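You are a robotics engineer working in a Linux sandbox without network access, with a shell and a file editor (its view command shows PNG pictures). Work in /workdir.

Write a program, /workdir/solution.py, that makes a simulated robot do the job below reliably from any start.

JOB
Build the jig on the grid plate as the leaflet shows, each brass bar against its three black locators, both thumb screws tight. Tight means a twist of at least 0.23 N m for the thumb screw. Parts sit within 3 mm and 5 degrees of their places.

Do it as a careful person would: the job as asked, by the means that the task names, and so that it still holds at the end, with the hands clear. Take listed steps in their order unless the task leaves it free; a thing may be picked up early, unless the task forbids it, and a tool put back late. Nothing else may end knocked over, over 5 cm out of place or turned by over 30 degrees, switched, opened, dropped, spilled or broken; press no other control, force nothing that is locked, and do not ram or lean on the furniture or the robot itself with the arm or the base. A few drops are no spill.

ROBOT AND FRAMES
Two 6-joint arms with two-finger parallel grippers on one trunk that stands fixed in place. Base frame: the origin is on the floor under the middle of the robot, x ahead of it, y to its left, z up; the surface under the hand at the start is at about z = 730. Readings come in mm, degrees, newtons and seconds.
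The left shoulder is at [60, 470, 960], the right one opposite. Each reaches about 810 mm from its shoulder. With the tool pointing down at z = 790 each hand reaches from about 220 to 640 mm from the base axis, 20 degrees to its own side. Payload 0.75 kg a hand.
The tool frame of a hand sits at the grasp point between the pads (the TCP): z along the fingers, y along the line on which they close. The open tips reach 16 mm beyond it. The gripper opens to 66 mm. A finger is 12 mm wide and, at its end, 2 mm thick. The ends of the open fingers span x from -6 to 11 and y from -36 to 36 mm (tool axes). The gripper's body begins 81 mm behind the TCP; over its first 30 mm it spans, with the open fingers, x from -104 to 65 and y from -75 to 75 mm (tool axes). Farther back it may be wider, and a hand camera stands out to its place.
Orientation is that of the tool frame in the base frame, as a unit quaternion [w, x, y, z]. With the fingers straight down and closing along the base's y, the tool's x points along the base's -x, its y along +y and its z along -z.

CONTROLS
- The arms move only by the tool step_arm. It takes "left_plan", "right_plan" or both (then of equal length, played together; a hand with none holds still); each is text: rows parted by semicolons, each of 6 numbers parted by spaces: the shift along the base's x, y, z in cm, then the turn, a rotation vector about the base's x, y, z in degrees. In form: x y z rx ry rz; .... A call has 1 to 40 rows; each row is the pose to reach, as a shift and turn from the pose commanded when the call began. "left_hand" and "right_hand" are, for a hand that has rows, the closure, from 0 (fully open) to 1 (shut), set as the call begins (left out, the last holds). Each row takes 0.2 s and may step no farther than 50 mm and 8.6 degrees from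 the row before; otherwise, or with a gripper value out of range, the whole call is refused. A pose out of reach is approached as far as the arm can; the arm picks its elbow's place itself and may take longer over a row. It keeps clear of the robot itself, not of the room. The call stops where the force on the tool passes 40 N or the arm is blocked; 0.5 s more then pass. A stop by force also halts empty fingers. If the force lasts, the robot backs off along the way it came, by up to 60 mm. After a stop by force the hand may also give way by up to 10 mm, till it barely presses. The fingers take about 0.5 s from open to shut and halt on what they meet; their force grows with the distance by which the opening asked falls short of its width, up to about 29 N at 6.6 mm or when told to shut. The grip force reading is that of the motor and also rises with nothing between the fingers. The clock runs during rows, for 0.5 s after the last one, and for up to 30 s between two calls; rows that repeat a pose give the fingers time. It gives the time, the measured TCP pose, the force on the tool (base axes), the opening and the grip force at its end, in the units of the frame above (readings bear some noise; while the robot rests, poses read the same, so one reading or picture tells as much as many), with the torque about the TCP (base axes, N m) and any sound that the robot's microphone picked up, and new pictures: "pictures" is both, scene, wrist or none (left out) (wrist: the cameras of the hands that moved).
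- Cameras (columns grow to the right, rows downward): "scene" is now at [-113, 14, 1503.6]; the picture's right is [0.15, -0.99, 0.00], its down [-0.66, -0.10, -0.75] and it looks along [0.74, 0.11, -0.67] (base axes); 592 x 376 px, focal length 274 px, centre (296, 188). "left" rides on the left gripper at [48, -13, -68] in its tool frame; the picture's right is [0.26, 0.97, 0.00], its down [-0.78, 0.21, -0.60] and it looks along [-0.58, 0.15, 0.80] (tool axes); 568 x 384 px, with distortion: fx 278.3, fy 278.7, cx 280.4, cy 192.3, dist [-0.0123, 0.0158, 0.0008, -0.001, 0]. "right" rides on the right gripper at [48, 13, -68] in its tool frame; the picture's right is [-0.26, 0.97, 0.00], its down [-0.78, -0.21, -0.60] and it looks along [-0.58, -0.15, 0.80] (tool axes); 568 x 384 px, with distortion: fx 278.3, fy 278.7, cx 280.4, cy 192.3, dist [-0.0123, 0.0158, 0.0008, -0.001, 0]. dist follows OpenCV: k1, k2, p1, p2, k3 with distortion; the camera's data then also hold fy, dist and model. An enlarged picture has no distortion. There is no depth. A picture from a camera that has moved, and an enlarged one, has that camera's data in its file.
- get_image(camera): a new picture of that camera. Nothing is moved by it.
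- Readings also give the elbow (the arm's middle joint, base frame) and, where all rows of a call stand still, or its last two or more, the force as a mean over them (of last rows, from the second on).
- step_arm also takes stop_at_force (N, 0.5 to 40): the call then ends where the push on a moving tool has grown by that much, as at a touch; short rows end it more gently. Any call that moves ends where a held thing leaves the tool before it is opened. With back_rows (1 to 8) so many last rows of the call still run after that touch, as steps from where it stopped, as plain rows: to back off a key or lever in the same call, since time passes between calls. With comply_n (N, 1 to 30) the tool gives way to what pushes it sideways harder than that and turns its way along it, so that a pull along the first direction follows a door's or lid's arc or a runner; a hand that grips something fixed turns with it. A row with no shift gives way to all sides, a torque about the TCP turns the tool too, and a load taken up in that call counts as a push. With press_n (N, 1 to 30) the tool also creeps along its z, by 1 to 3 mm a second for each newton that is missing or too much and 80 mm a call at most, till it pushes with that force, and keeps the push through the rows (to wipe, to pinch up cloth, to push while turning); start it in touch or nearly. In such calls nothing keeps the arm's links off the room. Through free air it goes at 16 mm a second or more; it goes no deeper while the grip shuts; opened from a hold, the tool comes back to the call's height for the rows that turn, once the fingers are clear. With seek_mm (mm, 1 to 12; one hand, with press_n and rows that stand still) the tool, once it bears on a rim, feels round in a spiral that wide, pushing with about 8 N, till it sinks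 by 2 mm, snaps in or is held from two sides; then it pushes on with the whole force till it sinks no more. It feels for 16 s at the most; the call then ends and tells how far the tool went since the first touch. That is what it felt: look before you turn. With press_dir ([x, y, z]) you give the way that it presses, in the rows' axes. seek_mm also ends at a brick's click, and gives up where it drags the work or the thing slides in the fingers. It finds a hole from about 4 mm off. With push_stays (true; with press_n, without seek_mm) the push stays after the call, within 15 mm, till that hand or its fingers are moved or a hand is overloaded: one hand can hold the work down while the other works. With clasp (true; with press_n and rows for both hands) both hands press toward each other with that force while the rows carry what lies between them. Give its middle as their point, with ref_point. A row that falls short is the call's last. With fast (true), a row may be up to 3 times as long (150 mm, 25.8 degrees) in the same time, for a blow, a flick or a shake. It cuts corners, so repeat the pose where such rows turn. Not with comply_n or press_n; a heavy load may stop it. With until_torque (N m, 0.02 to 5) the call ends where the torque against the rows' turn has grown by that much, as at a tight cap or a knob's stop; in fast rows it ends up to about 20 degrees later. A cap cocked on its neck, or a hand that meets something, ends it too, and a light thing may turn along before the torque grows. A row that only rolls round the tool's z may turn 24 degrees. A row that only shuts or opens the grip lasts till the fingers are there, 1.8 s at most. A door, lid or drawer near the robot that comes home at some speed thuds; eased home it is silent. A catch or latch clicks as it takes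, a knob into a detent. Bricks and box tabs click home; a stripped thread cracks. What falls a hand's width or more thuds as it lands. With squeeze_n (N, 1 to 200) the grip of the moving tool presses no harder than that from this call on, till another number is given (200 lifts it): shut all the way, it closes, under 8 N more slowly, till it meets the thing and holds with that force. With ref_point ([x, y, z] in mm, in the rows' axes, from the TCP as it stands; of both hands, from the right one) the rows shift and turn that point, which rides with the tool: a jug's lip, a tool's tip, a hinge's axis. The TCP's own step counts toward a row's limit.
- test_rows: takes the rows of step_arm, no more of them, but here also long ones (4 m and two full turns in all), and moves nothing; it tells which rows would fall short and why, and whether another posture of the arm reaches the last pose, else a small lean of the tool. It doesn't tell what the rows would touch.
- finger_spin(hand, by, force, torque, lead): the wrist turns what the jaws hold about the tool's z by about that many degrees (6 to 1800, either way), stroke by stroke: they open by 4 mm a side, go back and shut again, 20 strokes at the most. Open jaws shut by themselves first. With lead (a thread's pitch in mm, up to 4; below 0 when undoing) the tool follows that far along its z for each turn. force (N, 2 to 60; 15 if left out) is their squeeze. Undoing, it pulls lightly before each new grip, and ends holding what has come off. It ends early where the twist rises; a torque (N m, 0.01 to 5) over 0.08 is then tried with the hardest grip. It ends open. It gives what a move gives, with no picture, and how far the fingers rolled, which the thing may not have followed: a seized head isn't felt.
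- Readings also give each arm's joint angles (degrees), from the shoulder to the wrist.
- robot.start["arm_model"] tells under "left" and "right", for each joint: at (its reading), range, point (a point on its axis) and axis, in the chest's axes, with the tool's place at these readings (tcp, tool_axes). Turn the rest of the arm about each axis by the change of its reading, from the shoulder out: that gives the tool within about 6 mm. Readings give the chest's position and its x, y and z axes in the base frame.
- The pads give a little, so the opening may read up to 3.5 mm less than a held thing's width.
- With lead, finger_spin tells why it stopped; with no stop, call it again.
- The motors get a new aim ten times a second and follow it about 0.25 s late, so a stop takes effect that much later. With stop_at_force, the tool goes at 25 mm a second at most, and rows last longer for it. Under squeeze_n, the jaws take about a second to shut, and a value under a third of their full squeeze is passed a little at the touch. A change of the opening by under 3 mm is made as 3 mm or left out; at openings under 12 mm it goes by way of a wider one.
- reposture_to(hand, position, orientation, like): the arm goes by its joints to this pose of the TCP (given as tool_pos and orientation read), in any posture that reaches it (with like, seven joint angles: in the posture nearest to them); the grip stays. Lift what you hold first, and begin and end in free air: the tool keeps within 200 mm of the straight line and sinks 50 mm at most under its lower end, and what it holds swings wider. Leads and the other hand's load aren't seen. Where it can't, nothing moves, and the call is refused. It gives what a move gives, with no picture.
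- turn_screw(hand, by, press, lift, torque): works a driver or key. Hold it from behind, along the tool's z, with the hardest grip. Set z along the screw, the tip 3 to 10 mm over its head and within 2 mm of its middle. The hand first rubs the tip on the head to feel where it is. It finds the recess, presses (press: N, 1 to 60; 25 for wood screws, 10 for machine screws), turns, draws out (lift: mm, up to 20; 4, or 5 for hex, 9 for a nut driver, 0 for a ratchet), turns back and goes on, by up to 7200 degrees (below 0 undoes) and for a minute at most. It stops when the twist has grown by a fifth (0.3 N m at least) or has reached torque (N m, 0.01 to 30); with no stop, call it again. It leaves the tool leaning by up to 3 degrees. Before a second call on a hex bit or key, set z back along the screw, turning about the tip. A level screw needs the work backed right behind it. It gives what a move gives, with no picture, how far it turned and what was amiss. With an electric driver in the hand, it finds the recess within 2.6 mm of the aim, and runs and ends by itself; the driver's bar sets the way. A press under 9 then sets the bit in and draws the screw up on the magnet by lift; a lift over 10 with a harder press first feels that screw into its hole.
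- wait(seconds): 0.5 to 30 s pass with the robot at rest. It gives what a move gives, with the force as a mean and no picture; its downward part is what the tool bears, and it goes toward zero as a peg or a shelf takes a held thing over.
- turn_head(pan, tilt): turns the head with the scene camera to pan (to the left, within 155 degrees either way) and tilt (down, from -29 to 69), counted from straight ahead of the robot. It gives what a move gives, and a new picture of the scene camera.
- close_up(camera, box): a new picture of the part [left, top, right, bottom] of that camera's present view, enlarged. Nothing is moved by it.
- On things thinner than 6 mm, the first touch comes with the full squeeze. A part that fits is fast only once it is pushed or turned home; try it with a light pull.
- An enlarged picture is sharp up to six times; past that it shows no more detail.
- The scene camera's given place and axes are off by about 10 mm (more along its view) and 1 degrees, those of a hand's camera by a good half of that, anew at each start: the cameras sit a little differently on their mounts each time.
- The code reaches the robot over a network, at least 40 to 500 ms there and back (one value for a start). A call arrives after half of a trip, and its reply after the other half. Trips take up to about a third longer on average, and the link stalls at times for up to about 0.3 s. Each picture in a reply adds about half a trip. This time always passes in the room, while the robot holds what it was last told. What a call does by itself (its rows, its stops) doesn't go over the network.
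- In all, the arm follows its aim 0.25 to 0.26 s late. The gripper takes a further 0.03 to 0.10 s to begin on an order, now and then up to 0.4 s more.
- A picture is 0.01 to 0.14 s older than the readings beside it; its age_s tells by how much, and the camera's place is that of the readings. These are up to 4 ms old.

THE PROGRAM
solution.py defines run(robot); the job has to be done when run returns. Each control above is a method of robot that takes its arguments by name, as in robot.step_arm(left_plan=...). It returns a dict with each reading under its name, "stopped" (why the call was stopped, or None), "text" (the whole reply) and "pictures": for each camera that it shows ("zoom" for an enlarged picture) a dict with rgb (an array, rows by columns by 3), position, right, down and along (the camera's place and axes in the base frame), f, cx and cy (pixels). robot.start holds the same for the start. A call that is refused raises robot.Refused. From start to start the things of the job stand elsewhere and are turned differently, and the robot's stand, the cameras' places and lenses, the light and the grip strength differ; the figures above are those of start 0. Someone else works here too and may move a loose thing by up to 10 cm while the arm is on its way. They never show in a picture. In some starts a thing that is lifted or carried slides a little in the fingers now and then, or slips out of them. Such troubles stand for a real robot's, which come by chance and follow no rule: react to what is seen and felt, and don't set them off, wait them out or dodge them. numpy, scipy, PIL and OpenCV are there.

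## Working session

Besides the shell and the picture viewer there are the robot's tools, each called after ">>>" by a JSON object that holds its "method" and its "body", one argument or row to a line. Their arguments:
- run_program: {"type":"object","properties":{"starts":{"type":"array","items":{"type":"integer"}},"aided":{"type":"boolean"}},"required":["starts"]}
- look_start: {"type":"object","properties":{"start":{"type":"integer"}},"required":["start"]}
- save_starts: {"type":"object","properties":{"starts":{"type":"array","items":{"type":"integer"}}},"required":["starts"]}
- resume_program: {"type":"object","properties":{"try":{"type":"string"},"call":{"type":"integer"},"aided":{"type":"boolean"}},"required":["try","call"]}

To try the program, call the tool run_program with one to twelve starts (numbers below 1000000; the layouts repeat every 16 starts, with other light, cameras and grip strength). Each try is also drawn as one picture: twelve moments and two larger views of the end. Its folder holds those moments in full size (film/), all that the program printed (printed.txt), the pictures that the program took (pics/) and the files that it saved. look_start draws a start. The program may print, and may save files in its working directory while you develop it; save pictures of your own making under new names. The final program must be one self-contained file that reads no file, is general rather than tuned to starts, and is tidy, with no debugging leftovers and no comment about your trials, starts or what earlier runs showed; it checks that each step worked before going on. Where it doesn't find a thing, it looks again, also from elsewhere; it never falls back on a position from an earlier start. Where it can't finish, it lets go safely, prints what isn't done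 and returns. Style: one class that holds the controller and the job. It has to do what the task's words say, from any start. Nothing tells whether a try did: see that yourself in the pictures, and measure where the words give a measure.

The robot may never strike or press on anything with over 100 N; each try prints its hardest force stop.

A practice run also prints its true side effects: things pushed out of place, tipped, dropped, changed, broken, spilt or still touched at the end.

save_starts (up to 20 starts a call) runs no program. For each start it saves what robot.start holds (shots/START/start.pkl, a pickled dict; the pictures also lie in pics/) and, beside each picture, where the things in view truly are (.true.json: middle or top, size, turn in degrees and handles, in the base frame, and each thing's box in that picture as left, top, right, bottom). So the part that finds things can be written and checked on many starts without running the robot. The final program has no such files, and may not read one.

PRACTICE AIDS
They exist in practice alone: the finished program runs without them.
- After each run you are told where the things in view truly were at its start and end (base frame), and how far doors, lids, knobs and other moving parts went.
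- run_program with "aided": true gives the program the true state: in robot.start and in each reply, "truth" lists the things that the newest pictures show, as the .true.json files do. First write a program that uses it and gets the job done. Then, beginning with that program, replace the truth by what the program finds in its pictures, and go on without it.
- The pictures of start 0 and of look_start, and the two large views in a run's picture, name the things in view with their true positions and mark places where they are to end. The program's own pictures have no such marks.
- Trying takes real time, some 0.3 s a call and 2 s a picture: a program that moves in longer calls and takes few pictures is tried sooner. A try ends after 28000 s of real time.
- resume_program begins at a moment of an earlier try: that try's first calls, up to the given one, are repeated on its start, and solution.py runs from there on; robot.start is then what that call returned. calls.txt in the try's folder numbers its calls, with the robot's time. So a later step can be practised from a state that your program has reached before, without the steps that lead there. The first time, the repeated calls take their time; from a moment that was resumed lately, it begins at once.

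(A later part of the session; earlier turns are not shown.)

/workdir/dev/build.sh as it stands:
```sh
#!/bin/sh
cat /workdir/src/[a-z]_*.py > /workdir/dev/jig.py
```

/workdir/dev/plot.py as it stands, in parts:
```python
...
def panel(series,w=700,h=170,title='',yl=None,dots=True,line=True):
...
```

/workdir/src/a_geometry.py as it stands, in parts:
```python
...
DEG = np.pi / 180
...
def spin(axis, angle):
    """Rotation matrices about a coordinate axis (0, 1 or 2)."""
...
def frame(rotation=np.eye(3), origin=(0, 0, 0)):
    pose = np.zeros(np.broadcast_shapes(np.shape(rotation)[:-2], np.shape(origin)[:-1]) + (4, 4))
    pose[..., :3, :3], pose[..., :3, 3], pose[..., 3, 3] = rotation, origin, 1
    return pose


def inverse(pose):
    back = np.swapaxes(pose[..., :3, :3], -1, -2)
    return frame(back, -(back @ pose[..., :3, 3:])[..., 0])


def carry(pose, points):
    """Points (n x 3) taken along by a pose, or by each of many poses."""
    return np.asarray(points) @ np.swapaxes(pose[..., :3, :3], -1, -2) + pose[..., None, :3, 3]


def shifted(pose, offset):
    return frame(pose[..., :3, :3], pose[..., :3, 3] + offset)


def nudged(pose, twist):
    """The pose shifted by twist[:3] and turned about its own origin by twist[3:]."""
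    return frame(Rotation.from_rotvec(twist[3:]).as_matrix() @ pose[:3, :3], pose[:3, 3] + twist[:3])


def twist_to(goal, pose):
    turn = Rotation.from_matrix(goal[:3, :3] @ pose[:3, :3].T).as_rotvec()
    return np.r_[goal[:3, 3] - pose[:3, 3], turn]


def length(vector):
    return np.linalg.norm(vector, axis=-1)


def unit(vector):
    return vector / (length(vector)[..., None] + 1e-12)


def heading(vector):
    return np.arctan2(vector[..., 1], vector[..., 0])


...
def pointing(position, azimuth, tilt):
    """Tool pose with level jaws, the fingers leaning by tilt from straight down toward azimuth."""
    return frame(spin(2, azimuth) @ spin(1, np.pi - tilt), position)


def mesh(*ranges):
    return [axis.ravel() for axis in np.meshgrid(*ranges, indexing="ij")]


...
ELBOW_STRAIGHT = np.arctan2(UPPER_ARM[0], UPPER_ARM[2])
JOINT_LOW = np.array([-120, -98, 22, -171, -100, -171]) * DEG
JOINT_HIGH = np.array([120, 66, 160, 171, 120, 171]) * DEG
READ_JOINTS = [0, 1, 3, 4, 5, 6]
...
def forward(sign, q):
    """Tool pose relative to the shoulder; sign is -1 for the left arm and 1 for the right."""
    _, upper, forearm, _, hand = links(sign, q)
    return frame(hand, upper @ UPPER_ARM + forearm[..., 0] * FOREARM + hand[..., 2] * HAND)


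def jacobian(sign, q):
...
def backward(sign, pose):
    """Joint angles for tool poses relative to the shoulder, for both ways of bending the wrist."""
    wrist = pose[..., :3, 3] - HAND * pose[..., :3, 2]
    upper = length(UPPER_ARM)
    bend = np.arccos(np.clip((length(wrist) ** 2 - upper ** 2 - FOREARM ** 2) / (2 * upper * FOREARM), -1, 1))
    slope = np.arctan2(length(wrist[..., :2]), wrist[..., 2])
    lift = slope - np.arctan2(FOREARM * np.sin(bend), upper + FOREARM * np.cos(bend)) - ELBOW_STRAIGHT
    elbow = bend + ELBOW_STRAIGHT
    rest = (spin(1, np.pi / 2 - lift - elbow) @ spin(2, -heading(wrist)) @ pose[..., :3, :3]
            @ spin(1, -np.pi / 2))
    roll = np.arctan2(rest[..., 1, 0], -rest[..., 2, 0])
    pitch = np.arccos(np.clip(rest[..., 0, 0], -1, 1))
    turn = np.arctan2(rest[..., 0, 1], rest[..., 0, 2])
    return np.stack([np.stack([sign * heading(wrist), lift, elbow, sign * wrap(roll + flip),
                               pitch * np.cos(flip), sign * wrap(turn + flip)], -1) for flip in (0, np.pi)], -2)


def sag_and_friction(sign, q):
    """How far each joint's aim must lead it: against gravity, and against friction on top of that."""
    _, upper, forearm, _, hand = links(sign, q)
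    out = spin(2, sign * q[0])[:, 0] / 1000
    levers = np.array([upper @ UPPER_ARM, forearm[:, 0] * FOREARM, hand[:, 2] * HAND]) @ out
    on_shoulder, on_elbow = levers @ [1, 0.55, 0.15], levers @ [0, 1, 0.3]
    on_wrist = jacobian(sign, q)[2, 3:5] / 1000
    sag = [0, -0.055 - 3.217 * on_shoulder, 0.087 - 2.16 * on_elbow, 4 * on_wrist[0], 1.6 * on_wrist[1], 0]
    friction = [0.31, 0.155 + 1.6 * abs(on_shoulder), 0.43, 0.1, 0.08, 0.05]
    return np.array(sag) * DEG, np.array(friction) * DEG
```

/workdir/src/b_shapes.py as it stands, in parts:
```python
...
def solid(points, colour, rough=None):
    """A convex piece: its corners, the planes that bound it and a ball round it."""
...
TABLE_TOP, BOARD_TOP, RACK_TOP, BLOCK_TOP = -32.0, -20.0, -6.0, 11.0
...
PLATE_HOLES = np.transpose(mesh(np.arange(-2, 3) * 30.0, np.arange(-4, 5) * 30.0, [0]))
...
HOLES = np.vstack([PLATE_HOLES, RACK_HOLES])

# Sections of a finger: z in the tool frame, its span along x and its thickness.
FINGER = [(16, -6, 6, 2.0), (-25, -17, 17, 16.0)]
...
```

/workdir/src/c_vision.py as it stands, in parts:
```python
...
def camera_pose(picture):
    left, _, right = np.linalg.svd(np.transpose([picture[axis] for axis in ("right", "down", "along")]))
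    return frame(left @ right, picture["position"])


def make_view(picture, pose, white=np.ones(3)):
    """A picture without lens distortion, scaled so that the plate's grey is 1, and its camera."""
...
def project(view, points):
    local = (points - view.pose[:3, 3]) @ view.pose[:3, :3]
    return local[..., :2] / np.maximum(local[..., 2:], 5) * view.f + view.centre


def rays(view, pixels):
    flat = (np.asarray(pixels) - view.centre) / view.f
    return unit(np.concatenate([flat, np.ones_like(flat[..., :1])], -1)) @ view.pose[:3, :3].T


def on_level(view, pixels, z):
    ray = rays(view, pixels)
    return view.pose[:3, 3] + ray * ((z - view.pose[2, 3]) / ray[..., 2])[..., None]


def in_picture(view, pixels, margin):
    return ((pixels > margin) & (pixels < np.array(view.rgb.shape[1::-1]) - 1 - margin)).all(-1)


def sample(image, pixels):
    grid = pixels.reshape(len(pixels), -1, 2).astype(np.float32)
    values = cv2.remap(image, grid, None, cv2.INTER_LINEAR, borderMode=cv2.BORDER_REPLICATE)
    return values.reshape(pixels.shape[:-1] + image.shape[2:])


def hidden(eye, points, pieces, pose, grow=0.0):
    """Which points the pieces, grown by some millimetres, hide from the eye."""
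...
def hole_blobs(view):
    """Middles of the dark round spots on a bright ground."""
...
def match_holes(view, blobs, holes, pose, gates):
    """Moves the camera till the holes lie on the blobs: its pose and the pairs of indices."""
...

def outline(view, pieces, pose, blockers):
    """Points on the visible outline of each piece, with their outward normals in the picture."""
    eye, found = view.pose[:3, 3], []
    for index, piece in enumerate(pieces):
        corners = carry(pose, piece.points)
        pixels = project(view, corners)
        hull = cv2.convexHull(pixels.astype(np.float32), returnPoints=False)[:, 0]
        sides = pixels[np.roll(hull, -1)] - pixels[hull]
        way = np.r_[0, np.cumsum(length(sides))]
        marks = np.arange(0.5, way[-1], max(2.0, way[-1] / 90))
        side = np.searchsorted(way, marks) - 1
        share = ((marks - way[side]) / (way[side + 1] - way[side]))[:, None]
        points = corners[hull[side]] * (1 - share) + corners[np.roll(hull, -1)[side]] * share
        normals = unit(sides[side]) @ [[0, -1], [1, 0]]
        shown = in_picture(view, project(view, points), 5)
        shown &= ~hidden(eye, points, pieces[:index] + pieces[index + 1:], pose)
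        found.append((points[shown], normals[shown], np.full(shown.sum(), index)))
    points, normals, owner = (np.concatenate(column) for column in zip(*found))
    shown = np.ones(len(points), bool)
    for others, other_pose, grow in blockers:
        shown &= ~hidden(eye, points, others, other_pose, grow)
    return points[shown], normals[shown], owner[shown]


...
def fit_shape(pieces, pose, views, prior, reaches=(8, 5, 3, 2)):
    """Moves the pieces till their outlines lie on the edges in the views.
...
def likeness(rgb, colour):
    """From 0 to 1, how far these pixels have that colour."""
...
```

```bash
cd /workdir/src; python3 - <<'E'
s=open('b_shapes.py').read()
a=s.index("# Sections of a finger")
s=s[:a]+'''# Sections of a finger: z in the tool frame, its span along x, and along y from the jaw's place outward.
FINGER = [(16, (-1.7, 8.2), (0.1, 1.6)), (-12, (-11.6, 13.8), (2.9, 14.1)), (-30, (-18, 18), (4.7, 22)),
          (-81, (-32, 30), (4.7, 40))]
KNUCKLE = [(-27, (8, 24), (2, 30)), (-48, (8, 31), (2, 32))]


def finger_pieces(opening, sections=FINGER):
    return [solid([(x, side * (opening / 2 + y), z) for z, xs, ys in pair for x in xs for y in ys], "black")
            for pair in zip(sections, sections[1:]) for side in (-1, 1)]


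def finger_blocker(opening, tool):
    return finger_pieces(opening) + finger_pieces(opening, KNUCKLE), tool, 0.5

'''
open('b_shapes.py','w').write(s)
E
cat > m_control.py <<'E'

class Failed(Exception):
    """A step did not work; the caller may try it again."""


class JigBuilder:
    """Drives the arms, finds the parts and builds the jig."""

    PARK = np.array([-25, -28, 118, 0, 90, -25]) * DEG
    ERROR_SPREAD = np.r_[np.array([1, 1, 1, 3, 3, 5]) * DEG, 20, 20, 20, np.array([0.5, 0.5, 2]) * DEG,
                         5, 5, 5, [0.4 * DEG] * 3]

    def __init__(self, robot):
        self.robot = robot
        self.reply = robot.start
        self.arms = [self.make_arm(name, sign) for name, sign in (("left", -1), ("right", 1))]
        self.scene = None
        self.parts = []

    def make_arm(self, name, sign):
        start = self.robot.start
        shoulder = np.add(start["arm_model"][name]["point"][1], start["chest position"])
        arm = Record(name=name, sign=sign, shoulder=shoulder, mount=frame(origin=shoulder), zero=np.zeros(6),
                     tip=np.eye(4), errors=np.zeros(18), sightings=[], white=None, way=np.zeros(6), held=None)
        self.read(arm)
        arm.aim = arm.q + sag_and_friction(sign, arm.q)[0]
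        arm.lens = arm.given_lens = inverse(self.tool(arm)) @ camera_pose(start["pictures"][name])
        return arm

    # ------------------------------------------------------------ moving

    def read(self, arm):
        """Takes the joint angles from the last reply, refined by the tool pose that it gives."""
        q = np.array(self.reply[arm.name + "_joint angles"])[READ_JOINTS] * DEG
        turn = Rotation.from_quat(np.roll(self.reply[arm.name + "_orientation"], -1)).as_matrix()
        miss = twist_to(frame(turn, self.reply[arm.name + "_tool_pos"] - arm.shoulder), forward(arm.sign, q))
        weights = 1 / np.array([0.12] * 3 + [0.001] * 3)
        rows = np.vstack([jacobian(arm.sign, q) * weights[:, None], np.eye(6) / 0.0007])
        arm.q = q + np.linalg.lstsq(rows, np.r_[miss * weights, np.zeros(6)], rcond=None)[0]
        arm.opening = max(self.reply[arm.name + "_gripper_width"], 0.0)

    @staticmethod
    def tool_at(arm, q):
        return arm.mount @ forward(arm.sign, q + arm.zero) @ arm.tip

    def tool(self, arm):
        return self.tool_at(arm, arm.q)

    @staticmethod
    def joints_for(arm, pose):
        return backward(arm.sign, inverse(arm.mount) @ pose @ inverse(arm.tip)) - arm.zero

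    @staticmethod
    def joint_room(arm, q):
        """How far the joints are from their limits and from a straight elbow or wrist."""
        room = np.minimum(np.minimum(q, q + arm.zero) - JOINT_LOW, JOINT_HIGH - q)
        return room.min(-1)

    def send(self, arm, aims, opening=None, **options):
        """Plays joint aims as rows, cut finer where they are too long; says whether all went through."""
        start, rows, last = forward(arm.sign, arm.aim), [], arm.aim
        for aim in aims:
            step = twist_to(forward(arm.sign, aim), forward(arm.sign, last))
            count = 1 + int(max(length(step[:3]) / 46, length(step[3:]) / (7.9 * DEG)))
            rows += list(np.linspace(last, aim, count + 1)[1:])
            last = aim
        if len(rows) > 40:
            half = len(rows) // 2
            return self.send(arm, rows[:half], opening) and self.send(arm, rows[half:], **options)
        twists = [twist_to(forward(arm.sign, row), start) / [10, 10, 10, DEG, DEG, DEG] for row in rows]
        options[arm.name + "_plan"] = ";".join(" ".join("%.4f" % value for value in twist) for twist in twists)
        if opening is not None:
            options[arm.name + "_hand"] = float(np.clip(1 - opening / 66, 0, 1))
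        self.reply = self.robot.step_arm(**options)
        self.read(arm)
        arm.aim = last
        whole = not self.reply["stopped"] and "out of reach" not in self.reply["text"]
        if not whole:
            arm.aim, arm.way = arm.q + sag_and_friction(arm.sign, arm.q)[0], np.zeros(6)
        return whole

    def follow(self, arm, path, hold=0, learn=0.7, **options):
        """Runs through joint postures, with the aims leading by the sag and the friction."""
        aims, last = [], arm.q
        for q in path:
            arm.way = np.where(abs(q - last) > 0.01 * DEG, np.sign(q - last), arm.way)
            sag, friction = sag_and_friction(arm.sign, q)
            aims.append(q + sag + arm.way * friction)
            last = q
        whole = self.send(arm, aims + aims[-1:] * hold, **options)
        if whole:
            arm.aim = arm.aim + learn * (arm.q - last)
        return whole

    def swing(self, arm, postures, pace=1.0, **options):
        """Goes through the postures, straight in the joints, starting and ending gently."""
        points = np.vstack([arm.q, *postures])
        fine = np.vstack([np.linspace(a, b, 8, endpoint=False) for a, b in zip(points, points[1:])] + [points[-1]])
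        poses = forward(arm.sign, fine)
        steps = np.array([twist_to(b, a) for a, b in zip(poses, poses[1:])])
        cost = np.r_[0, np.cumsum(np.maximum(length(steps[:, :3]) / 40, length(steps[:, 3:]) / (7 * DEG)) + 1e-6)]
        count = int(cost[-1] / pace + 2.7)
        speed = np.minimum(np.minimum(np.arange(count) + 1, count - np.arange(count)) ** 1.5, 5)
        marks = np.cumsum(speed) / speed.sum() * cost[-1]
        return self.follow(arm, np.transpose([np.interp(marks, cost, joint) for joint in fine.T]), **options)

    def line(self, arm, start, goal):
        """Postures along a straight move of the tool."""
        twist = twist_to(goal, start)
        count = 1 + int(max(length(twist[:3]) / 12, length(twist[3:]) / (6 * DEG)))
        return self.joints_for(arm, np.array([nudged(start, twist * (i + 1) / count) for i in range(count)]))

    def glide(self, arm, *goals, pace=0.4, **options):
        poses = [self.tool(arm), *goals]
        return self.swing(arm, [self.line(arm, a, b) for a, b in zip(poses, poses[1:])], pace, **options)

    # ------------------------------------------------------------ cameras

    def scene_view(self, region):
        """A sharp picture of the region (world points), pieced together from enlargements."""
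        scene = self.scene
        pixels = project(scene, region)
        size = np.array(scene.rgb.shape[1::-1])
        zoom = int(np.clip(round(1050 / scene.f), 2, 6))
        low, high = np.maximum(np.floor(pixels.min(0)), 0), np.minimum(np.ceil(pixels.max(0)), size)
        tile = size // zoom
        counts = np.ceil((high - low) / (tile - 2)).astype(int)
        view = Record(f=scene.f * zoom, centre=(scene.centre - low) * zoom, pose=scene.pose,
                      rgb=np.zeros((*((high - low)[::-1] * zoom).astype(int), 3), np.float32))
        for index in np.transpose(mesh(*map(range, counts))):
            corner = np.minimum(np.maximum(low + index * (tile - 2) - 1, 0), size - tile)
            reply = self.robot.close_up(camera="scene", box=[int(v) for v in (*corner, *(corner + tile))])
            piece = make_view(reply["pictures"]["zoom"], scene.pose, scene.white)
            scale = view.f / piece.f
            cv2.warpAffine(piece.rgb, np.c_[scale * np.eye(2), view.centre - scale * piece.centre],
                           view.rgb.shape[1::-1], view.rgb, cv2.INTER_LINEAR, cv2.BORDER_TRANSPARENT)
        view.blockers = []
        return view

    def hand_view(self, arm):
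        """The hand camera's picture from the last reply."""
        tool = self.tool(arm)
        view = make_view(self.reply["pictures"][arm.name], tool @ arm.lens, 200 if arm.white is None else arm.white)
        view.blockers = [finger_blocker(arm.opening, tool)]
        return view

    @staticmethod
    def plate_grey(view):
        spots = PLATE_HOLES + [-15, 0, 0]
        shown = in_picture(view, project(view, spots), 3) & (spots[:, 0] > -60)
        for pieces, pose, _ in view.blockers:
            shown &= ~hidden(view.pose[:3, 3], spots, pieces, pose, 2.0)
        return np.median(sample(cv2.blur(view.rgb, (3, 3)), project(view, spots[shown])), (0,))

    def find_plate(self):
        """Finds the hole grid with the scene camera, which from then on stays as it is."""
        region = np.transpose(mesh([250, 830], [-600, 600], [730]))
        for pan, tilt in ((0, 48), (0, 42), (15, 50), (-15, 50)):
            picture = self.robot.turn_head(pan=pan, tilt=tilt)["pictures"]["scene"]
            self.scene = make_view(picture, camera_pose(picture))
            self.scene.white = np.full(3, 200.0)
            view = self.scene_view(region)
            pose = locate_grid(view, 730 - TABLE_TOP)
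            if pose is not None:
                break
        else:
            raise Failed("the grid plate was not found")
        plate = view.pose @ inverse(pose)
        to_world = inverse(frame(spin(2, heading(plate[:3, 0])), plate[:3, 3]))
        for arm in self.arms:
            arm.mount = arm.first_mount = to_world @ arm.mount
        view.pose = self.scene.pose = pose
        grey = self.plate_grey(view)
        self.scene.white *= grey
        view.rgb /= grey
        return view

    def add_sighting(self, arm, view, search=False):
        """Pairs the holes in a hand camera's picture with the grid's and fits the arm's errors anew."""
        holes = HOLES[in_picture(view, project(view, HOLES), -80 if search else 0)]
        blobs = hole_blobs(view)
        if len(blobs) < 8 or len(holes) < 8:
            return False
        start = search_holes(view, blobs) if search else view.pose
        _, used, paired = match_holes(view, blobs, holes, start, (5, 3, 1.5, 1))
        if len(used) < max(8, 0.5 * len(blobs)):
            return False
        arm.sightings.append((arm.q, holes[used], (blobs[paired] - view.centre) / view.f))
        postures = np.array([sighting[0] for sighting in arm.sightings])
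        points, seen = (np.vstack([sighting[k] for sighting in arm.sightings]) for k in (1, 2))
        owner = np.concatenate([np.full(len(s[1]), index) for index, s in enumerate(arm.sightings)])

        def misfit(errors):
            values = errors * self.ERROR_SPREAD
            arm.zero, arm.mount = values[:6], nudged(arm.first_mount, values[6:12])
            arm.lens = inverse(arm.tip) @ nudged(arm.given_lens, values[12:])
            local = carry(inverse(self.tool_at(arm, postures) @ arm.lens)[owner], points[:, None])[:, 0]
            return np.r_[(local[:, :2] / local[:, 2:] - seen).ravel() * view.f / 0.5, errors]

        arm.errors = least_squares(misfit, arm.errors, max_nfev=10).x
        misfit(arm.errors)
        return True

    def calibrate(self, arm):
        """Learns the arm's errors from views of the plate, and where its camera sees the fingers."""
        outward = heading(-arm.mount[:3, 3])
        fingers = []
        looks = [(30, 0, 22, 190), (60, -35, 20, 150), (40, 40, 30, 150), (0, 15, 45, 110), (20, -20, 40, 80),
                 (130, -65, 5, 150), (230, -10, 5, 190), (150, 65, 25, 170), (50, 0, 30, 70)]
        for index, (y, swing, tilt, distance) in enumerate(looks * 2):
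            if index >= len(looks) and len(arm.sightings) >= 7:
                break
            distance += 30 * (index >= len(looks))
            options = []
            for extra in range(0, 25, 3):
                pose = pointing([-15, -arm.sign * y, 0], outward + arm.sign * swing * DEG, (tilt + extra) * DEG)
                options.append(self.joints_for(arm, pose @ frame(origin=(0, 0, -distance))))
            options = [q for q in options if self.joint_room(arm, q) > 4 * DEG]
            if not options or (len(arm.sightings) < 2 and distance < 140):
                continue
            self.swing(arm, [options[0]], hold=2, opening=66 if index % 2 == 0 else 50, pictures="wrist")
            if self.add_sighting(arm, self.hand_view(arm), search=len(arm.sightings) < 3):
                fingers.append((self.reply["pictures"][arm.name], arm.opening, self.plate_grey(self.hand_view(arm))))
        if len(arm.sightings) < 5:
            raise Failed("the %s hand's camera does not find the plate" % arm.name)
        arm.white = 200 * np.median([grey for _, _, grey in fingers], 0)
        self.find_fingers(arm, fingers)

    def find_fingers(self, arm, pictures):
        poses = []
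        for picture, opening, _ in pictures:
            view = make_view(picture, arm.lens, arm.white)
            view.blockers = [(finger_pieces(opening, [(z + 4, *rest) for z, *rest in FINGER[1:3]]), np.eye(4), 0.5)]
            pose, support = fit_shape(finger_pieces(opening, FINGER[:2]), np.eye(4), [view],
                                      lambda pose: twist_to(pose, np.eye(4)) / ([2] * 3 + [0.2 * DEG] * 3), (9, 6, 3, 2, 2))
            poses.append(twist_to(pose, np.eye(4)))
            print('finger', poses[-1][:3].round(2), (poses[-1][3:]/DEG).round(2), round(support, 2))
        arm.tip = nudged(np.eye(4), np.median(poses, 0))
        arm.lens = inverse(arm.tip) @ arm.lens

E
python3 - <<'E'
s=open('a_geometry.py').read()
a=s.index('    """Joint angles for tool poses relative'); 
s=s.replace('''relative to the shoulder, for both ways of bending the wrist."""''','''relative to the shoulder, with the elbow up and the wrist pitch positive."""''')
a=s.index("    return np.stack([np.stack([sign * heading(wrist)"); b=s.index("def sag_and_friction")
s=s[:a]+"    return np.stack([sign * heading(wrist), lift, elbow, sign * roll, pitch, sign * turn], -1)\n\n\n"+s[b:]
s=s.replace("JOINT_LOW = np.array([-120, -98, 22, -171, -100, -171])","JOINT_LOW = np.array([-120, -98, 21, -171, 12, -171])").replace("[120, 66, 160, 171, 120, 171]","[120, 66, 150, 171, 115, 171]")
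open('a_geometry.py','w').write(s)
s=open('c_vision.py').read()
s=s.replace("def outline(view",'''def locate_grid(view, height):
    """The camera's pose over the plate, given its rough pose over a level plate at that height."""
    blobs = hole_blobs(view)
    if len(blobs) < 20:
        return None
    spots = on_level(view, blobs, height)
    tree, best = cKDTree(spots), (0, None)
    for middle in spots:
        ways = spots[abs(length(spots - middle) - 60) < 5] - middle
        for way in ways:
            plate = frame(spin(2, heading(way)), middle)
            stripe = sample(view.rgb, project(view, carry(plate, np.transpose(mesh([-78], range(-90, 91, 20), [0])))))
            score = np.sum(tree.query(carry(plate, PLATE_HOLES))[0] < 6) + 5 * likeness(stripe, "red").mean()
            best = max(best, (score, plate), key=lambda pair: pair[0])
    if best[0] < 30:
        return None
    pose = match_holes(view, blobs, PLATE_HOLES, inverse(best[1]) @ view.pose, (8, 5, 3, 2))[0]
    pose, used, _ = match_holes(view, blobs, HOLES, pose, (6, 4, 2, 1.5))
    return pose if len(used) >= 28 else None


def search_holes(view, blobs):
    """The camera pose, some degrees from the view's, that best explains which holes are seen."""
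    eye, tree, trials = view.pose[:3, 3], cKDTree(blobs), []
    toward, seen = unit(PLATE_HOLES - eye), rays(view, blobs)
    for ray in seen[np.argsort(length(blobs - np.median(blobs, 0)))[:6]]:
        for hole in toward[toward @ ray > np.cos(14 * DEG)]:
            for roll in np.arange(-12, 13, 3) * DEG:
                turn = Rotation.from_rotvec(hole * roll) * Rotation.from_rotvec(np.cross(ray, hole))
                pose = nudged(view.pose, np.r_[0, 0, 0, turn.as_rotvec()])
                gaps = tree.query(project(Record(**{**vars(view), "pose": pose}), PLATE_HOLES))[0]
                trials.append((np.exp(-gaps ** 2 / 30).sum(), pose))
    best = (-np.inf, view.pose)
    for _, pose in sorted(trials, key=lambda trial: -trial[0])[:50]:
        pose = match_holes(view, blobs, PLATE_HOLES, pose, (7, 5, 4, 3, 2))[0]
        pixels = project(Record(**{**vars(view), "pose": pose}), HOLES)
        met = tree.query(pixels)[0] < 2
        blank = in_picture(view, pixels, 6) & (sample(view.rgb, pixels).mean(1) > 0.4 * np.percentile(view.rgb, 95))
        score = met.sum() - np.sum(blank & ~met) - length(pose[:3, 3] - eye) / 15
        best = max(best, (score, pose), key=lambda pair: pair[0])
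    return best[1]


def outline(view''')
open('c_vision.py','w').write(s)
E
../dev/build.sh; cd /workdir; cat > solution.py <<'E'
import sys; sys.path.insert(0,'/workdir/dev')
from jig import *
import pickle, time
np.set_printoptions(precision=2,suppress=True,linewidth=200)
def run(robot):
    b=JigBuilder(robot); L,R=b.arms; log=[]
    for a in b.arms: b.swing(a,[b.PARK])
    t=time.process_time(); v=b.find_plate(); print('plate',inverse(L.mount@frame(origin=-L.shoulder))[:3,3],b.scene.white,v.rgb.shape,time.process_time()-t)
    out=dict(scene=v,truth=robot.turn_head(pan=0,tilt=48)['truth'])
    for a in b.arms:
        t=time.process_time(); b.calibrate(a); print(a.name,len(a.sightings),a.errors,a.white,time.process_time()-t,b.reply['clock'])
        rng=np.random.default_rng(0)
        for k in range(6):
            goal=pointing([rng.uniform(-60,30),-a.sign*rng.uniform(0,90),50],heading(-a.mount[:3,3])+rng.uniform(-.2,.2),40*DEG)
            b.glide(a,goal,hold=2); E=[twist_to(b.tool(a),goal)[:3]]
            for i in range(4):
                b.follow(a,[b.joints_for(a,goal)],hold=2); E.append(twist_to(b.tool(a),goal)[:3]); log.append((a.name,b.joints_for(a,goal),a.q,a.way))
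            print(*E)
        # touch
        goal=pointing([-45,-a.sign*75,35],heading(-a.mount[:3,3]),35*DEG); b.glide(a,goal,hold=3,opening=0)
        q0=b.joints_for(a,goal); aim0=a.aim.copy()
        for dz in (10,15,20,25,30,35,40,50,60,40,20):
            b.follow(a,[b.joints_for(a,shifted(goal,[0,0,-dz]))],hold=3,learn=0)
            print(dz,twist_to(b.tool(a),goal)[:3],'low',carry(b.tool(a),[[8.2,0,16]])[0,2].round(2),np.array(b.reply[a.name+'_contact_force']),(a.aim-a.q-sag_and_friction(a.sign,a.q)[0])/DEG,b.reply['stopped'])
        b.glide(a,goal,hold=2)
        ok=b.glide(a,shifted(goal,[0,0,-50]),stop_at_force=8); print(b.reply['stopped'],twist_to(b.tool(a),goal)[:3],np.array(b.reply[a.name+'_contact_force']))
        b.glide(a,goal,hold=2); print('after stop',twist_to(b.tool(a),goal))
        b.glide(a,shifted(goal,[0,0,-17]),hold=2); b.send(a,[a.aim]*5,press_n=4,press_dir=[0,0,-1]); print('press',b.reply['stopped'],twist_to(b.tool(a),goal)[:3],np.array(b.reply[a.name+'_contact_force']),b.reply['text'][-200:] if a is L else '')
        b.glide(a,goal,hold=2); print('after press',twist_to(b.tool(a),goal))
        b.swing(a,[b.joints_for(a,shifted(goal,[-30,0,100])),b.PARK],opening=66)
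    out['arms']=b.arms; pickle.dump(out,open('out.pkl','wb'))
E
```

```text
(no output)
```

>>> {"method": "run_program", "body": {
  "starts": [5,7],
  "aided": true
}}

```text
start 5: the program ran to its end; ended at 269 s after 140 calls; force stops 4, the hardest at 40 N; side effects: none; picture: runs/013_start5/film.png
truly, at the start (base frame, mm): rest pad middle [459.0, 170.0, 756.0], turned -90.0 degrees; rest pad middle [384.0, 54.0, 742.0], turned 177.0 degrees; locator middle [521.0, 170.0, 763.0], turned -90.0 degrees; locator middle [489.0, 230.0, 763.0], turned 127.0 degrees; locator middle [521.0, 290.0, 763.0], turned -90.0 degrees; heel post middle [394.0, 284.0, 750.0], turned 91.0 degrees; brass bar middle [624.0, 190.0, 750.0], turned -90.0 degrees; strap clamp middle [656.0, 299.0, 748.0], turned -108.0 degrees; rest pad middle [388.0, -373.0, 742.0], turned -60.0 degrees; rest pad middle [479.0, -428.0, 742.0], turned -86.0 degrees; locator middle [521.0, -210.0, 763.0], turned -90.0 degrees; locator middle [403.0, -249.0, 749.0], turned -106.0 degrees; locator middle [521.0, -330.0, 763.0], turned -90.0 degrees; heel post middle [375.0, -184.0, 750.0], turned 169.0 degrees; brass bar middle [624.0, -230.0, 750.0], turned -90.0 degrees; strap clamp middle [681.0, -320.0, 748.0], turned 31.0 degrees
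truly, at the end (base frame, mm): rest pad middle [459.0, 170.0, 756.0], turned -90.0 degrees; rest pad middle [384.0, 54.0, 742.0], turned 177.0 degrees; locator middle [521.0, 170.0, 763.0], turned -90.0 degrees; locator middle [489.0, 230.0, 763.0], turned 127.0 degrees; locator middle [521.0, 290.0, 763.0], turned -90.0 degrees; heel post middle [394.0, 284.0, 750.0], turned 91.0 degrees; brass bar middle [624.0, 190.0, 750.0], turned -90.0 degrees; strap clamp middle [656.0, 299.0, 748.0], turned -108.0 degrees; rest pad middle [388.0, -373.0, 742.0], turned -60.0 degrees; rest pad middle [479.0, -428.0, 742.0], turned -86.0 degrees; locator middle [521.0, -210.0, 763.0], turned -90.0 degrees; locator middle [403.0, -249.0, 749.0], turned -106.0 degrees; locator middle [521.0, -330.0, 763.0], turned -90.0 degrees; heel post middle [375.0, -184.0, 750.0], turned 169.0 degrees; brass bar middle [624.0, -230.0, 750.0], turned -90.0 degrees; strap clamp middle [681.0, -320.0, 748.0], turned 31.0 degrees
 0.12] 0.84
finger [ 0.31 -0.09  0.85] [-0.07  0.03  0.1 ] 0.83
right 6 [-0.06  0.45 -0.12 -0.26 -0.16 -0.04  0.8  -0.76 -0.1  -0.3  -0.82 -0.11 -0.16  0.43  0.04 -0.17 -0.87 -0.03] [172.41 170.36 162.07] 1.6302879 193.7
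[-0.59 -0.62 -0.1 ] [ 0.4   0.49 -0.27] [ 0.03 -0.1  -0.71] [-0.4   0.13 -0.56] [0.13 0.14 0.94]
[ 0.65 -0.05  0.42] [-0.59  0.44  0.07] [ 1.05 -0.28 -0.2 ] [-0.4   0.5  -0.55] [-0.34  0.11  0.27]
[ 0.12 -1.75 -0.21] [0.64 0.34 0.27] [-0.56  0.48 -0.42] [ 1.55 -1.5   0.56] [-1.16  1.04 -0.15]
[-0.4   1.25  0.32] [ 0.89 -0.26  0.37] [-0.04 -0.18 -0.64] [-0.19 -0.96 -0.09] [-0.67  0.51 -0.26]
[ 0.17 -0.25 -0.06] [-0.18  0.58  0.23] [0.06 0.16 0.41] [-0.12 -0.31  0.1 ] [-0.22  0.76  0.14]
[ 1.17 -1.69 -1.34] [-1.51 -0.02 -0.62] [ 0.05 -0.3   0.21] [0.71 0.1  0.74] [-0.08  1.14  0.63]
10 [ -0.49  -0.07 -10.35] low 6.83 [-6.1 -4.7  4.1] [ 0.26  0.71 -0.31  0.84 -0.45 -0.98] None
15 [ -0.58  -0.4  -14.7 ] low 2.48 [-0.5  2.   3.9] [-0.36  0.84  0.5   1.23 -0.55 -1.7 ] None
20 [ -0.15   0.04 -16.6 ] low 0.59 [-4.8 -1.6  8.3] [-0.35  1.2   0.47  1.22 -0.67 -1.96] None
25 [  3.3    2.62 -16.73] low 0.51 [-11.   -7.7  11.7] [-0.31  1.41 -0.15  0.47  0.04 -0.92] None
30 [  4.19   3.29 -16.78] low 0.48 [-5.6 -3.2 15.2] [-0.3   1.98  0.66  0.83 -0.12 -1.35] None
35 [  5.45   4.59 -16.67] low 0.62 [-8.  -8.3 21.5] [ 0.33  2.5   0.58  0.15  0.07 -0.66] None
40 [  6.47   5.69 -16.92] low 0.39 [-13.7 -10.2  25.8] [ 0.32  3.01  0.51 -0.03  0.14 -0.53] None
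50 [  8.66   8.96 -16.52] low 0.82 [-1.9  0.5  0.6] [ 0. -0. -0.  0.  0.  0.] stopped in row 3 (right hand): the force on the tool passed its limit at 40 N (the readings are from after the stop); the commanded pose is now the measured one
60 [ 13.37  13.22 -20.84] low -3.38 [-0.3 -1.   0.2] [ 0. -0.  0.  0. -0.  0.] stopped in row 4 (right hand): the force on the tool passed its limit at 40 N (the readings are from after the stop); the commanded pose is now the measured one
40 [ 12.27  11.92 -20.6 ] low -3.19 [9.2 8.3 5.9] [-0.52  1.53  1.81 -1.33  2.1   0.96] None
20 [  2.39   1.56 -16.5 ] low 0.72 [ 8.4  5.8 -3.9] [-0.31 -0.58  0.75  0.49  0.18 -0.38] None
stopped in row 3 (right hand): the force on the tool changed by as much as was asked; the commanded pose now lies on the row's line, as far along as the tool got [ -0.11  -1.13 -16.41] [-0.1 -1.5 -2.3]
after stop [ 0.15 -0.15 -0.05  0.    0.   -0.01]
press None [  1.84   1.98 -16.54] [-6.4 -4.7  8.1] 
after press [-0.89 -0.53 -6.72 -0.   -0.    0.  ]

start 7: the program ran to its end; ended at 289 s after 133 calls; force stops 1, the hardest at 40 N; side effects: none; picture: runs/013_start7/film.png
truly, at the start (base frame, mm): rest pad middle [452.0, 344.0, 742.0], turned 66.0 degrees; rest pad middle [474.0, 441.0, 742.0], turned 144.0 degrees; locator middle [571.0, 220.0, 763.0], turned -90.0 degrees; locator middle [453.0, 274.0, 749.0], turned 32.0 degrees; locator middle [571.0, 340.0, 763.0], turned -90.0 degrees; heel post middle [418.0, 42.0, 750.0], turned -48.0 degrees; brass bar middle [674.0, 240.0, 750.0], turned -90.0 degrees; strap clamp middle [763.0, 309.0, 748.0], turned -17.0 degrees; rest pad middle [418.0, -359.0, 742.0], turned 21.0 degrees; rest pad middle [449.0, -16.0, 742.0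], turned 91.0 degrees; locator middle [461.0, -179.0, 749.0], turned 120.0 degrees; locator middle [571.0, -220.0, 763.0], turned -90.0 degrees; locator middle [460.0, -338.0, 746.0], turned -91.0 degrees; heel post middle [530.0, -380.0, 750.0], turned 103.0 degrees; brass bar middle [674.0, -180.0, 750.0], turned -90.0 degrees; strap clamp middle [735.0, -275.0, 748.0], turned 114.0 degrees
truly, at the end (base frame, mm): rest pad middle [452.0, 344.0, 742.0], turned 66.0 degrees; rest pad middle [474.0, 441.0, 742.0], turned 144.0 degrees; locator middle [571.0, 220.0, 763.0], turned -90.0 degrees; locator middle [453.0, 274.0, 749.0], turned 32.0 degrees; locator middle [571.0, 340.0, 763.0], turned -90.0 degrees; heel post middle [418.0, 42.0, 750.0], turned -48.0 degrees; brass bar middle [674.0, 240.0, 750.0], turned -90.0 degrees; strap clamp middle [763.0, 309.0, 748.0], turned -18.0 degrees; rest pad middle [418.0, -359.0, 742.0], turned 21.0 degrees; rest pad middle [449.0, -16.0, 742.0], turned 91.0 degrees; locator middle [461.0, -179.0, 749.0], turned 120.0 degrees; locator middle [571.0, -220.0, 763.0], turned -90.0 degrees; locator middle [460.0, -338.0, 746.0], turned -91.0 degrees; heel post middle [530.0, -380.0, 750.0], turned 103.0 degrees; brass bar middle [674.0, -180.0, 750.0], turned -90.0 degrees; strap clamp middle [735.0, -275.0, 748.0], turned 114.0 degrees
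9 -0.96 -0.01] [-0.03 -0.01  0.01] 0.85
finger [-0.01 -0.88 -0.28] [-0.04  0.02  0.03] 0.89
finger [-0.22 -0.98  0.06] [-0.01 -0.    0.  ] 0.83
finger [-0.22 -0.98  0.07] [-0.02  0.01  0.  ] 0.81
finger [-0.15 -0.98  0.07] [-0.03  0.01 -0.01] 0.84
finger [-0.17 -0.92 -0.03] [-0.03 -0.01  0.02] 0.84
finger [-0.05 -0.92 -0.25] [-0.03 -0.    0.03] 0.8
right 7 [ 0.05 -0.54  0.65 -0.58  0.42 -0.48 -0.06  0.92  0.18 -0.16  0.31  0.1   1.4   0.79  0.79 -0.29  0.36 -0.07] [161.73 160.24 158.88] 1.59526256 196.5
[ 0.69 -0.19  0.54] [0.16 0.56 1.14] [ 0.72 -0.27  0.86] [-0.43  1.62  1.33] [-0.61 -1.16 -4.02]
[ 0.99 -1.2  -1.67] [ 0.07  1.5  -0.11] [-0.96  0.19 -1.16] [-0.06 -0.47 -0.45] [ 0.24 -0.54  1.67]
[ 0.09 -0.3   2.21] [0.31 0.45 0.71] [ 0.56 -0.59 -0.83] [0.21 0.68 0.93] [1.19 0.32 1.34]
[-2.52  0.77 -2.75] [ 1.48 -1.21  0.64] [0.2  1.28 1.28] [ 0.54 -0.64 -0.11] [-1.54 -0.04 -1.94]
[-1.23  1.18  0.89] [ 1.08 -1.03 -1.17] [1.   0.79 3.48] [ -5.02  -4.19 -13.78] [1.16 1.68 6.35]
[1.17 0.75 1.99] [ 1.23 -1.33 -2.05] [-0.97  2.8   3.77] [ 0.07 -0.66 -0.7 ] [1.13 1.47 1.87]
10 [  0.42  -0.7  -10.74] low 6.45 [-9.1 -7.2  3.1] [-0.26  0.76 -0.47  0.28  0.   -0.22] None
15 [  1.03  -0.46 -14.93] low 2.25 [-8.5 -8.3  2.9] [ 0.35  0.69 -0.01  0.68 -0.63 -0.83] None
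20 [  1.46   1.13 -16.42] low 0.79 [-0.9 -1.4  5.9] [ 0.28  1.04  0.62  0.46 -0.05 -0.53] None
25 [  2.26   1.43 -16.56] low 0.68 [-4.2 -3.4  9. ] [-0.33  1.63  0.26  0.67  0.32 -0.95] None
30 [  4.68   3.36 -16.58] low 0.68 [-10.   -8.   10.7] [-0.33  1.83 -0.08  0.87  0.11 -1.17] None
35 [  5.89   4.25 -16.93] low 0.35 [-10.8  -7.9  17. ] [-0.23  2.23  0.86 -0.01 -0.02 -0.18] None
40 [  7.46   5.69 -17.08] low 0.22 [-11.   -9.6  19. ] [ 0.37  2.59  1.02  0.22 -0.02 -0.37] None
50 [ 10.54   8.67 -17.3 ] low 0.06 [-12.6 -10.4  24.8] [ 0.38  3.31  1.33 -0.09 -0.08 -0.06] None
60 [ 12.5   11.45 -20.61] low -3.19 [-12.4  -9.3  26.6] [ 0.31  3.83  1.38 -0.19  0.25 -0.01] None
40 [ 11.47  10.9  -19.96] low -2.54 [21.6 17.2  0.5] [ 0.25  1.52  1.72 -0.37  2.28  0.43] None
20 [  0.51  -1.94 -16.16] low 1.03 [ 9.   9.5 -4.8] [-0.11 -0.18 -0.09 -0.45  0.11  0.45] None
stopped in row 3 (right hand): the force on the tool changed by as much as was asked; the commanded pose now lies on the row's line, as far along as the tool got [ -0.6   -1.96 -11.05] [-0.7 -2.8 -2.3]
after stop [-0.39  5.14  4.38  0.   -0.01  0.  ]
press None [  0.75   1.44 -16.58] [-3.8 -2.9  8.8] 
after press [ 1.25  0.15 -5.94 -0.    0.01  0.  ]
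```

```bash
cd /workdir; head -c 1500 runs/013_start7/printed.txt | grep -v finger; grep -E "^(left|right|plate)" runs/013_start5/printed.txt; cat > solution.py <<'E'
import sys; sys.path.insert(0,'/workdir/dev')
from jig import *
import pickle, time
np.set_printoptions(precision=2,suppress=True,linewidth=200)
def run(robot):
    b=JigBuilder(robot); L,R=b.arms; log=[]
    b.swing(R,[b.PARK]); a=L
    T=pointing([540,60,850],-40*DEG,35*DEG); q0=b.joints_for(a,T)
    b.reply=robot.reposture_to(hand='left',position=[540,60,850],orientation=[float(v) for v in np.roll(Rotation.from_matrix(T[:3,:3]).as_quat(),1)]); b.read(a); a.aim=q0
    print(q0/DEG)
    def go(q,hold=2):
        b.send(a,[q]*(1+hold)); log.append((q.copy(),a.q.copy(),b.reply['clock']))
    wave=np.r_[np.arange(1,6),np.arange(4,-6,-1),np.arange(-4,1)]
    for j in range(6):
        for w in wave: go(q0+np.eye(6)[j]*w*[.2,.3,.3,.5,.3,.5][j]*DEG)
    for i in range(6): go(q0)
    rng=np.random.default_rng(1)
    for i in range(30):
        b.send(a,[q0+rng.uniform(-3,3,6)*DEG]*3); go(q0+rng.uniform(-.3,.3,6)*DEG,3); 
    pickle.dump((q0,log),open('out.pkl','wb'))
E
cat dev/plot.py
```

```text
plate [561.45  45.63 765.86] [162.83 161.67 161.02] (456, 1480, 3) 0.14706788999999998
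left 7 [-0.12 -0.02  0.14  0.29  0.29  0.42 -0.31  0.67  0.28  0.06  0.01  0.25  0.19 -0.19  1.55  0.01  1.05 -0.02] [172.3  166.22 154.07] 1.70462906 59.2
[-1.08 -0.22  1.88] [-0.05 -0.03  0.3 ] [ 0.57 -0.12  0.6 ] [-0.16  0.29 -0.13] [-0.63 -0.5  -0.51]
[ 0.24 -1.19 -1.38] [ 0.68  0.17 -0.3 ] [ 0.09  1.32 -0.29] [ 0.26 -0.93  0.86] [ 0.6   0.82 -0.53]
[0.18 0.46 0.02] [-0.71 -0.46 -0.12] [-0.23 -0.6  -1.08] [-1.38  1.23 -1.47] [-1.3   0.01 -0.74]
[ 2.07 -0.76  1.89] [ 0.17  0.39 -0.69] [-0.4  -0.51  0.43] [ 0.08  0.33 -0.12] [-0.12  0.82  0.07]
[ 0.92 -0.51  2.07] [ 0.49 -1.62  1.47] [-0.73  0.76 -0.67] [-1.07 -1.05  0.35] [ 0.02  0.3  -1.4 ]
[ 0.31 -0.26  0.53] [0.28 0.18 0.59] [-2.06  2.02 -3.14] [ 1.33 -0.57  1.11] [ 0.77 -0.53  0.61]
10 [  0.49   1.57 -10.36] low 6.83 [ 1.  -1.9  4.4] [-0.04  0.8   0.31 -1.27 -0.11  0.79] None
15 [  0.41  -0.13 -15.27] low 1.92 [-6.2  5.3  4.1] [ 0.4   0.67 -0.25 -0.85 -0.25  0.47] None
20 [  1.4   -0.84 -16.35] low 0.86 [1.3 0.2 5.6] [ 0.36  1.1   0.38 -0.73  0.23  0.4 ] None
25 [  2.91  -2.06 -16.45] low 0.79 [-8
plate [541.9  -40.62 758.2 ] [197.86 196.61 190.7 ] (480, 1560, 3) 0.16437241000000002
left 6 [ 0.1  -0.43  0.45  0.14  0.39  1.73  1.68 -0.74 -0.17 -0.2   0.01 -0.2   0.85 -1.06 -1.73 -0.66  0.49 -0.08] [159.25 152.72 143.18] 1.36036547 64.1
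right 6 [-0.06  0.45 -0.12 -0.26 -0.16 -0.04  0.8  -0.76 -0.1  -0.3  -0.82 -0.11 -0.16  0.43  0.04 -0.17 -0.87 -0.03] [172.41 170.36 162.07] 1.6302879 193.7
import cv2,numpy as np
COL=[(200,0,0),(0,0,220),(0,140,0),(160,0,160),(0,140,200),(90,90,90)]
def panel(series,w=700,h=170,title='',yl=None,dots=True,line=True):
    im=np.full((h,w,3),255,np.uint8)
    xs=np.concatenate([np.asarray(s[0],float) for s in series]); ys=np.concatenate([np.asarray(s[1],float) for s in series])
    x0,x1=xs.min(),xs.max(); y0,y1=yl or (ys.min(),ys.max())
    f=lambda x,y:(int(40+(x-x0)/(x1-x0+1e-9)*(w-50)),int(h-8-(y-y0)/(y1-y0+1e-9)*(h-16)))
    st=10**np.floor(np.log10((y1-y0+1e-9)/2)); st*=1 if (y1-y0)/st<7 else (2 if (y1-y0)/st<14 else 5)
    for y in np.arange(np.ceil(y0/st)*st,y1+1e-9,st):
        cv2.line(im,f(x0,y),f(x1,y),(215,215,215) if abs(y)>1e-6 else (130,130,130)); cv2.putText(im,'%g'%round(y,4),(2,f(x0,y)[1]+4),0,.35,(0,0,0))
    for k,s in enumerate(series):
        P=[f(x,y) for x,y in zip(*s)]
        if line: cv2.polylines(im,[np.array(P)],False,COL[k%6],1,cv2.LINE_AA)
        if dots:
            for p in P: cv2.circle(im,p,1,COL[k%6],-1)
    cv2.putText(im,title,(45,12),0,.45,(0,0,0)); return im
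```

>>> {"method": "run_program", "body": {
  "starts": [5,7],
  "aided": true
}}

```text
start 5: the program ran to its end; ended at 235 s after 188 calls; force stops 0; side effects: none; picture: runs/014_start5/film.png
truly, at the start (base frame, mm): rest pad middle [459.0, 170.0, 756.0], turned -90.0 degrees; rest pad middle [384.0, 54.0, 742.0], turned 177.0 degrees; locator middle [521.0, 170.0, 763.0], turned -90.0 degrees; locator middle [489.0, 230.0, 763.0], turned 127.0 degrees; locator middle [521.0, 290.0, 763.0], turned -90.0 degrees; heel post middle [394.0, 284.0, 750.0], turned 91.0 degrees; brass bar middle [624.0, 190.0, 750.0], turned -90.0 degrees; strap clamp middle [656.0, 299.0, 748.0], turned -108.0 degrees; rest pad middle [388.0, -373.0, 742.0], turned -60.0 degrees; rest pad middle [479.0, -428.0, 742.0], turned -86.0 degrees; locator middle [521.0, -210.0, 763.0], turned -90.0 degrees; locator middle [403.0, -249.0, 749.0], turned -106.0 degrees; locator middle [521.0, -330.0, 763.0], turned -90.0 degrees; heel post middle [375.0, -184.0, 750.0], turned 169.0 degrees; brass bar middle [624.0, -230.0, 750.0], turned -90.0 degrees; strap clamp middle [681.0, -320.0, 748.0], turned 31.0 degrees
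truly, at the end (base frame, mm): rest pad middle [459.0, 170.0, 756.0], turned -90.0 degrees; rest pad middle [384.0, 54.0, 742.0], turned 177.0 degrees; locator middle [521.0, 170.0, 763.0], turned -90.0 degrees; locator middle [489.0, 230.0, 763.0], turned 127.0 degrees; locator middle [521.0, 290.0, 763.0], turned -90.0 degrees; heel post middle [394.0, 284.0, 750.0], turned 91.0 degrees; brass bar middle [624.0, 190.0, 750.0], turned -90.0 degrees; strap clamp middle [656.0, 299.0, 748.0], turned -108.0 degrees; rest pad middle [388.0, -373.0, 742.0], turned -60.0 degrees; rest pad middle [479.0, -428.0, 742.0], turned -86.0 degrees; locator middle [521.0, -210.0, 763.0], turned -90.0 degrees; locator middle [403.0, -249.0, 749.0], turned -106.0 degrees; locator middle [521.0, -330.0, 763.0], turned -90.0 degrees; heel post middle [375.0, -184.0, 750.0], turned 169.0 degrees; brass bar middle [624.0, -230.0, 750.0], turned -90.0 degrees; strap clamp middle [681.0, -320.0, 748.0], turned 31.0 degrees
[40.61 42.22 73.16 -0.71 29.62  1.12]

start 7: the program ran to its end; ended at 290 s after 188 calls; force stops 0; side effects: none; picture: runs/014_start7/film.png
truly, at the start (base frame, mm): rest pad middle [452.0, 344.0, 742.0], turned 66.0 degrees; rest pad middle [474.0, 441.0, 742.0], turned 144.0 degrees; locator middle [571.0, 220.0, 763.0], turned -90.0 degrees; locator middle [453.0, 274.0, 749.0], turned 32.0 degrees; locator middle [571.0, 340.0, 763.0], turned -90.0 degrees; heel post middle [418.0, 42.0, 750.0], turned -48.0 degrees; brass bar middle [674.0, 240.0, 750.0], turned -90.0 degrees; strap clamp middle [763.0, 309.0, 748.0], turned -17.0 degrees; rest pad middle [418.0, -359.0, 742.0], turned 21.0 degrees; rest pad middle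 [449.0, -16.0, 742.0], turned 91.0 degrees; locator middle [461.0, -179.0, 749.0], turned 120.0 degrees; locator middle [571.0, -220.0, 763.0], turned -90.0 degrees; locator middle [460.0, -338.0, 746.0], turned -91.0 degrees; heel post middle [530.0, -380.0, 750.0], turned 103.0 degrees; brass bar middle [674.0, -180.0, 750.0], turned -90.0 degrees; strap clamp middle [735.0, -275.0, 748.0], turned 114.0 degrees
truly, at the end (base frame, mm): rest pad middle [452.0, 344.0, 742.0], turned 66.0 degrees; rest pad middle [474.0, 441.0, 742.0], turned 144.0 degrees; locator middle [571.0, 220.0, 763.0], turned -90.0 degrees; locator middle [453.0, 274.0, 749.0], turned 32.0 degrees; locator middle [571.0, 340.0, 763.0], turned -90.0 degrees; heel post middle [418.0, 42.0, 750.0], turned -48.0 degrees; brass bar middle [674.0, 240.0, 750.0], turned -90.0 degrees; strap clamp middle [763.0, 309.0, 748.0], turned -17.0 degrees; rest pad middle [418.0, -359.0, 742.0], turned 21.0 degrees; rest pad middle [449.0, -16.0, 742.0], turned 91.0 degrees; locator middle [461.0, -179.0, 749.0], turned 120.0 degrees; locator middle [571.0, -220.0, 763.0], turned -90.0 degrees; locator middle [460.0, -338.0, 746.0], turned -91.0 degrees; heel post middle [530.0, -380.0, 750.0], turned 103.0 degrees; brass bar middle [674.0, -180.0, 750.0], turned -90.0 degrees; strap clamp middle [735.0, -275.0, 748.0], turned 114.0 degrees
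[40.61 42.2  73.19 -0.7  29.61  1.11]
```

```bash
cd /workdir/dev; cat > t10.py <<'E'
from jig import *
from plot import *
import pickle
rows=[]
D=[pickle.load(open(f'../runs/014_start{s}/out.pkl','rb')) for s in (5,7)]
for j in range(6):
    ser=[]
    for q0,log in D: ser.append((range(len(log)),[(l[1]-q0+sag_and_friction(-1,q0)[0])[j]/DEG for l in log]))
    ser.append((range(len(log)),[(l[0]-q0)[j]/DEG for l in log]))
    rows.append(panel(ser,w=1500,h=200,title=f'joint {j}'))
cv2.imwrite('/workdir/pics/a.png',np.vstack(rows))
E
python3 t10.py
```

```text
(no output)
```

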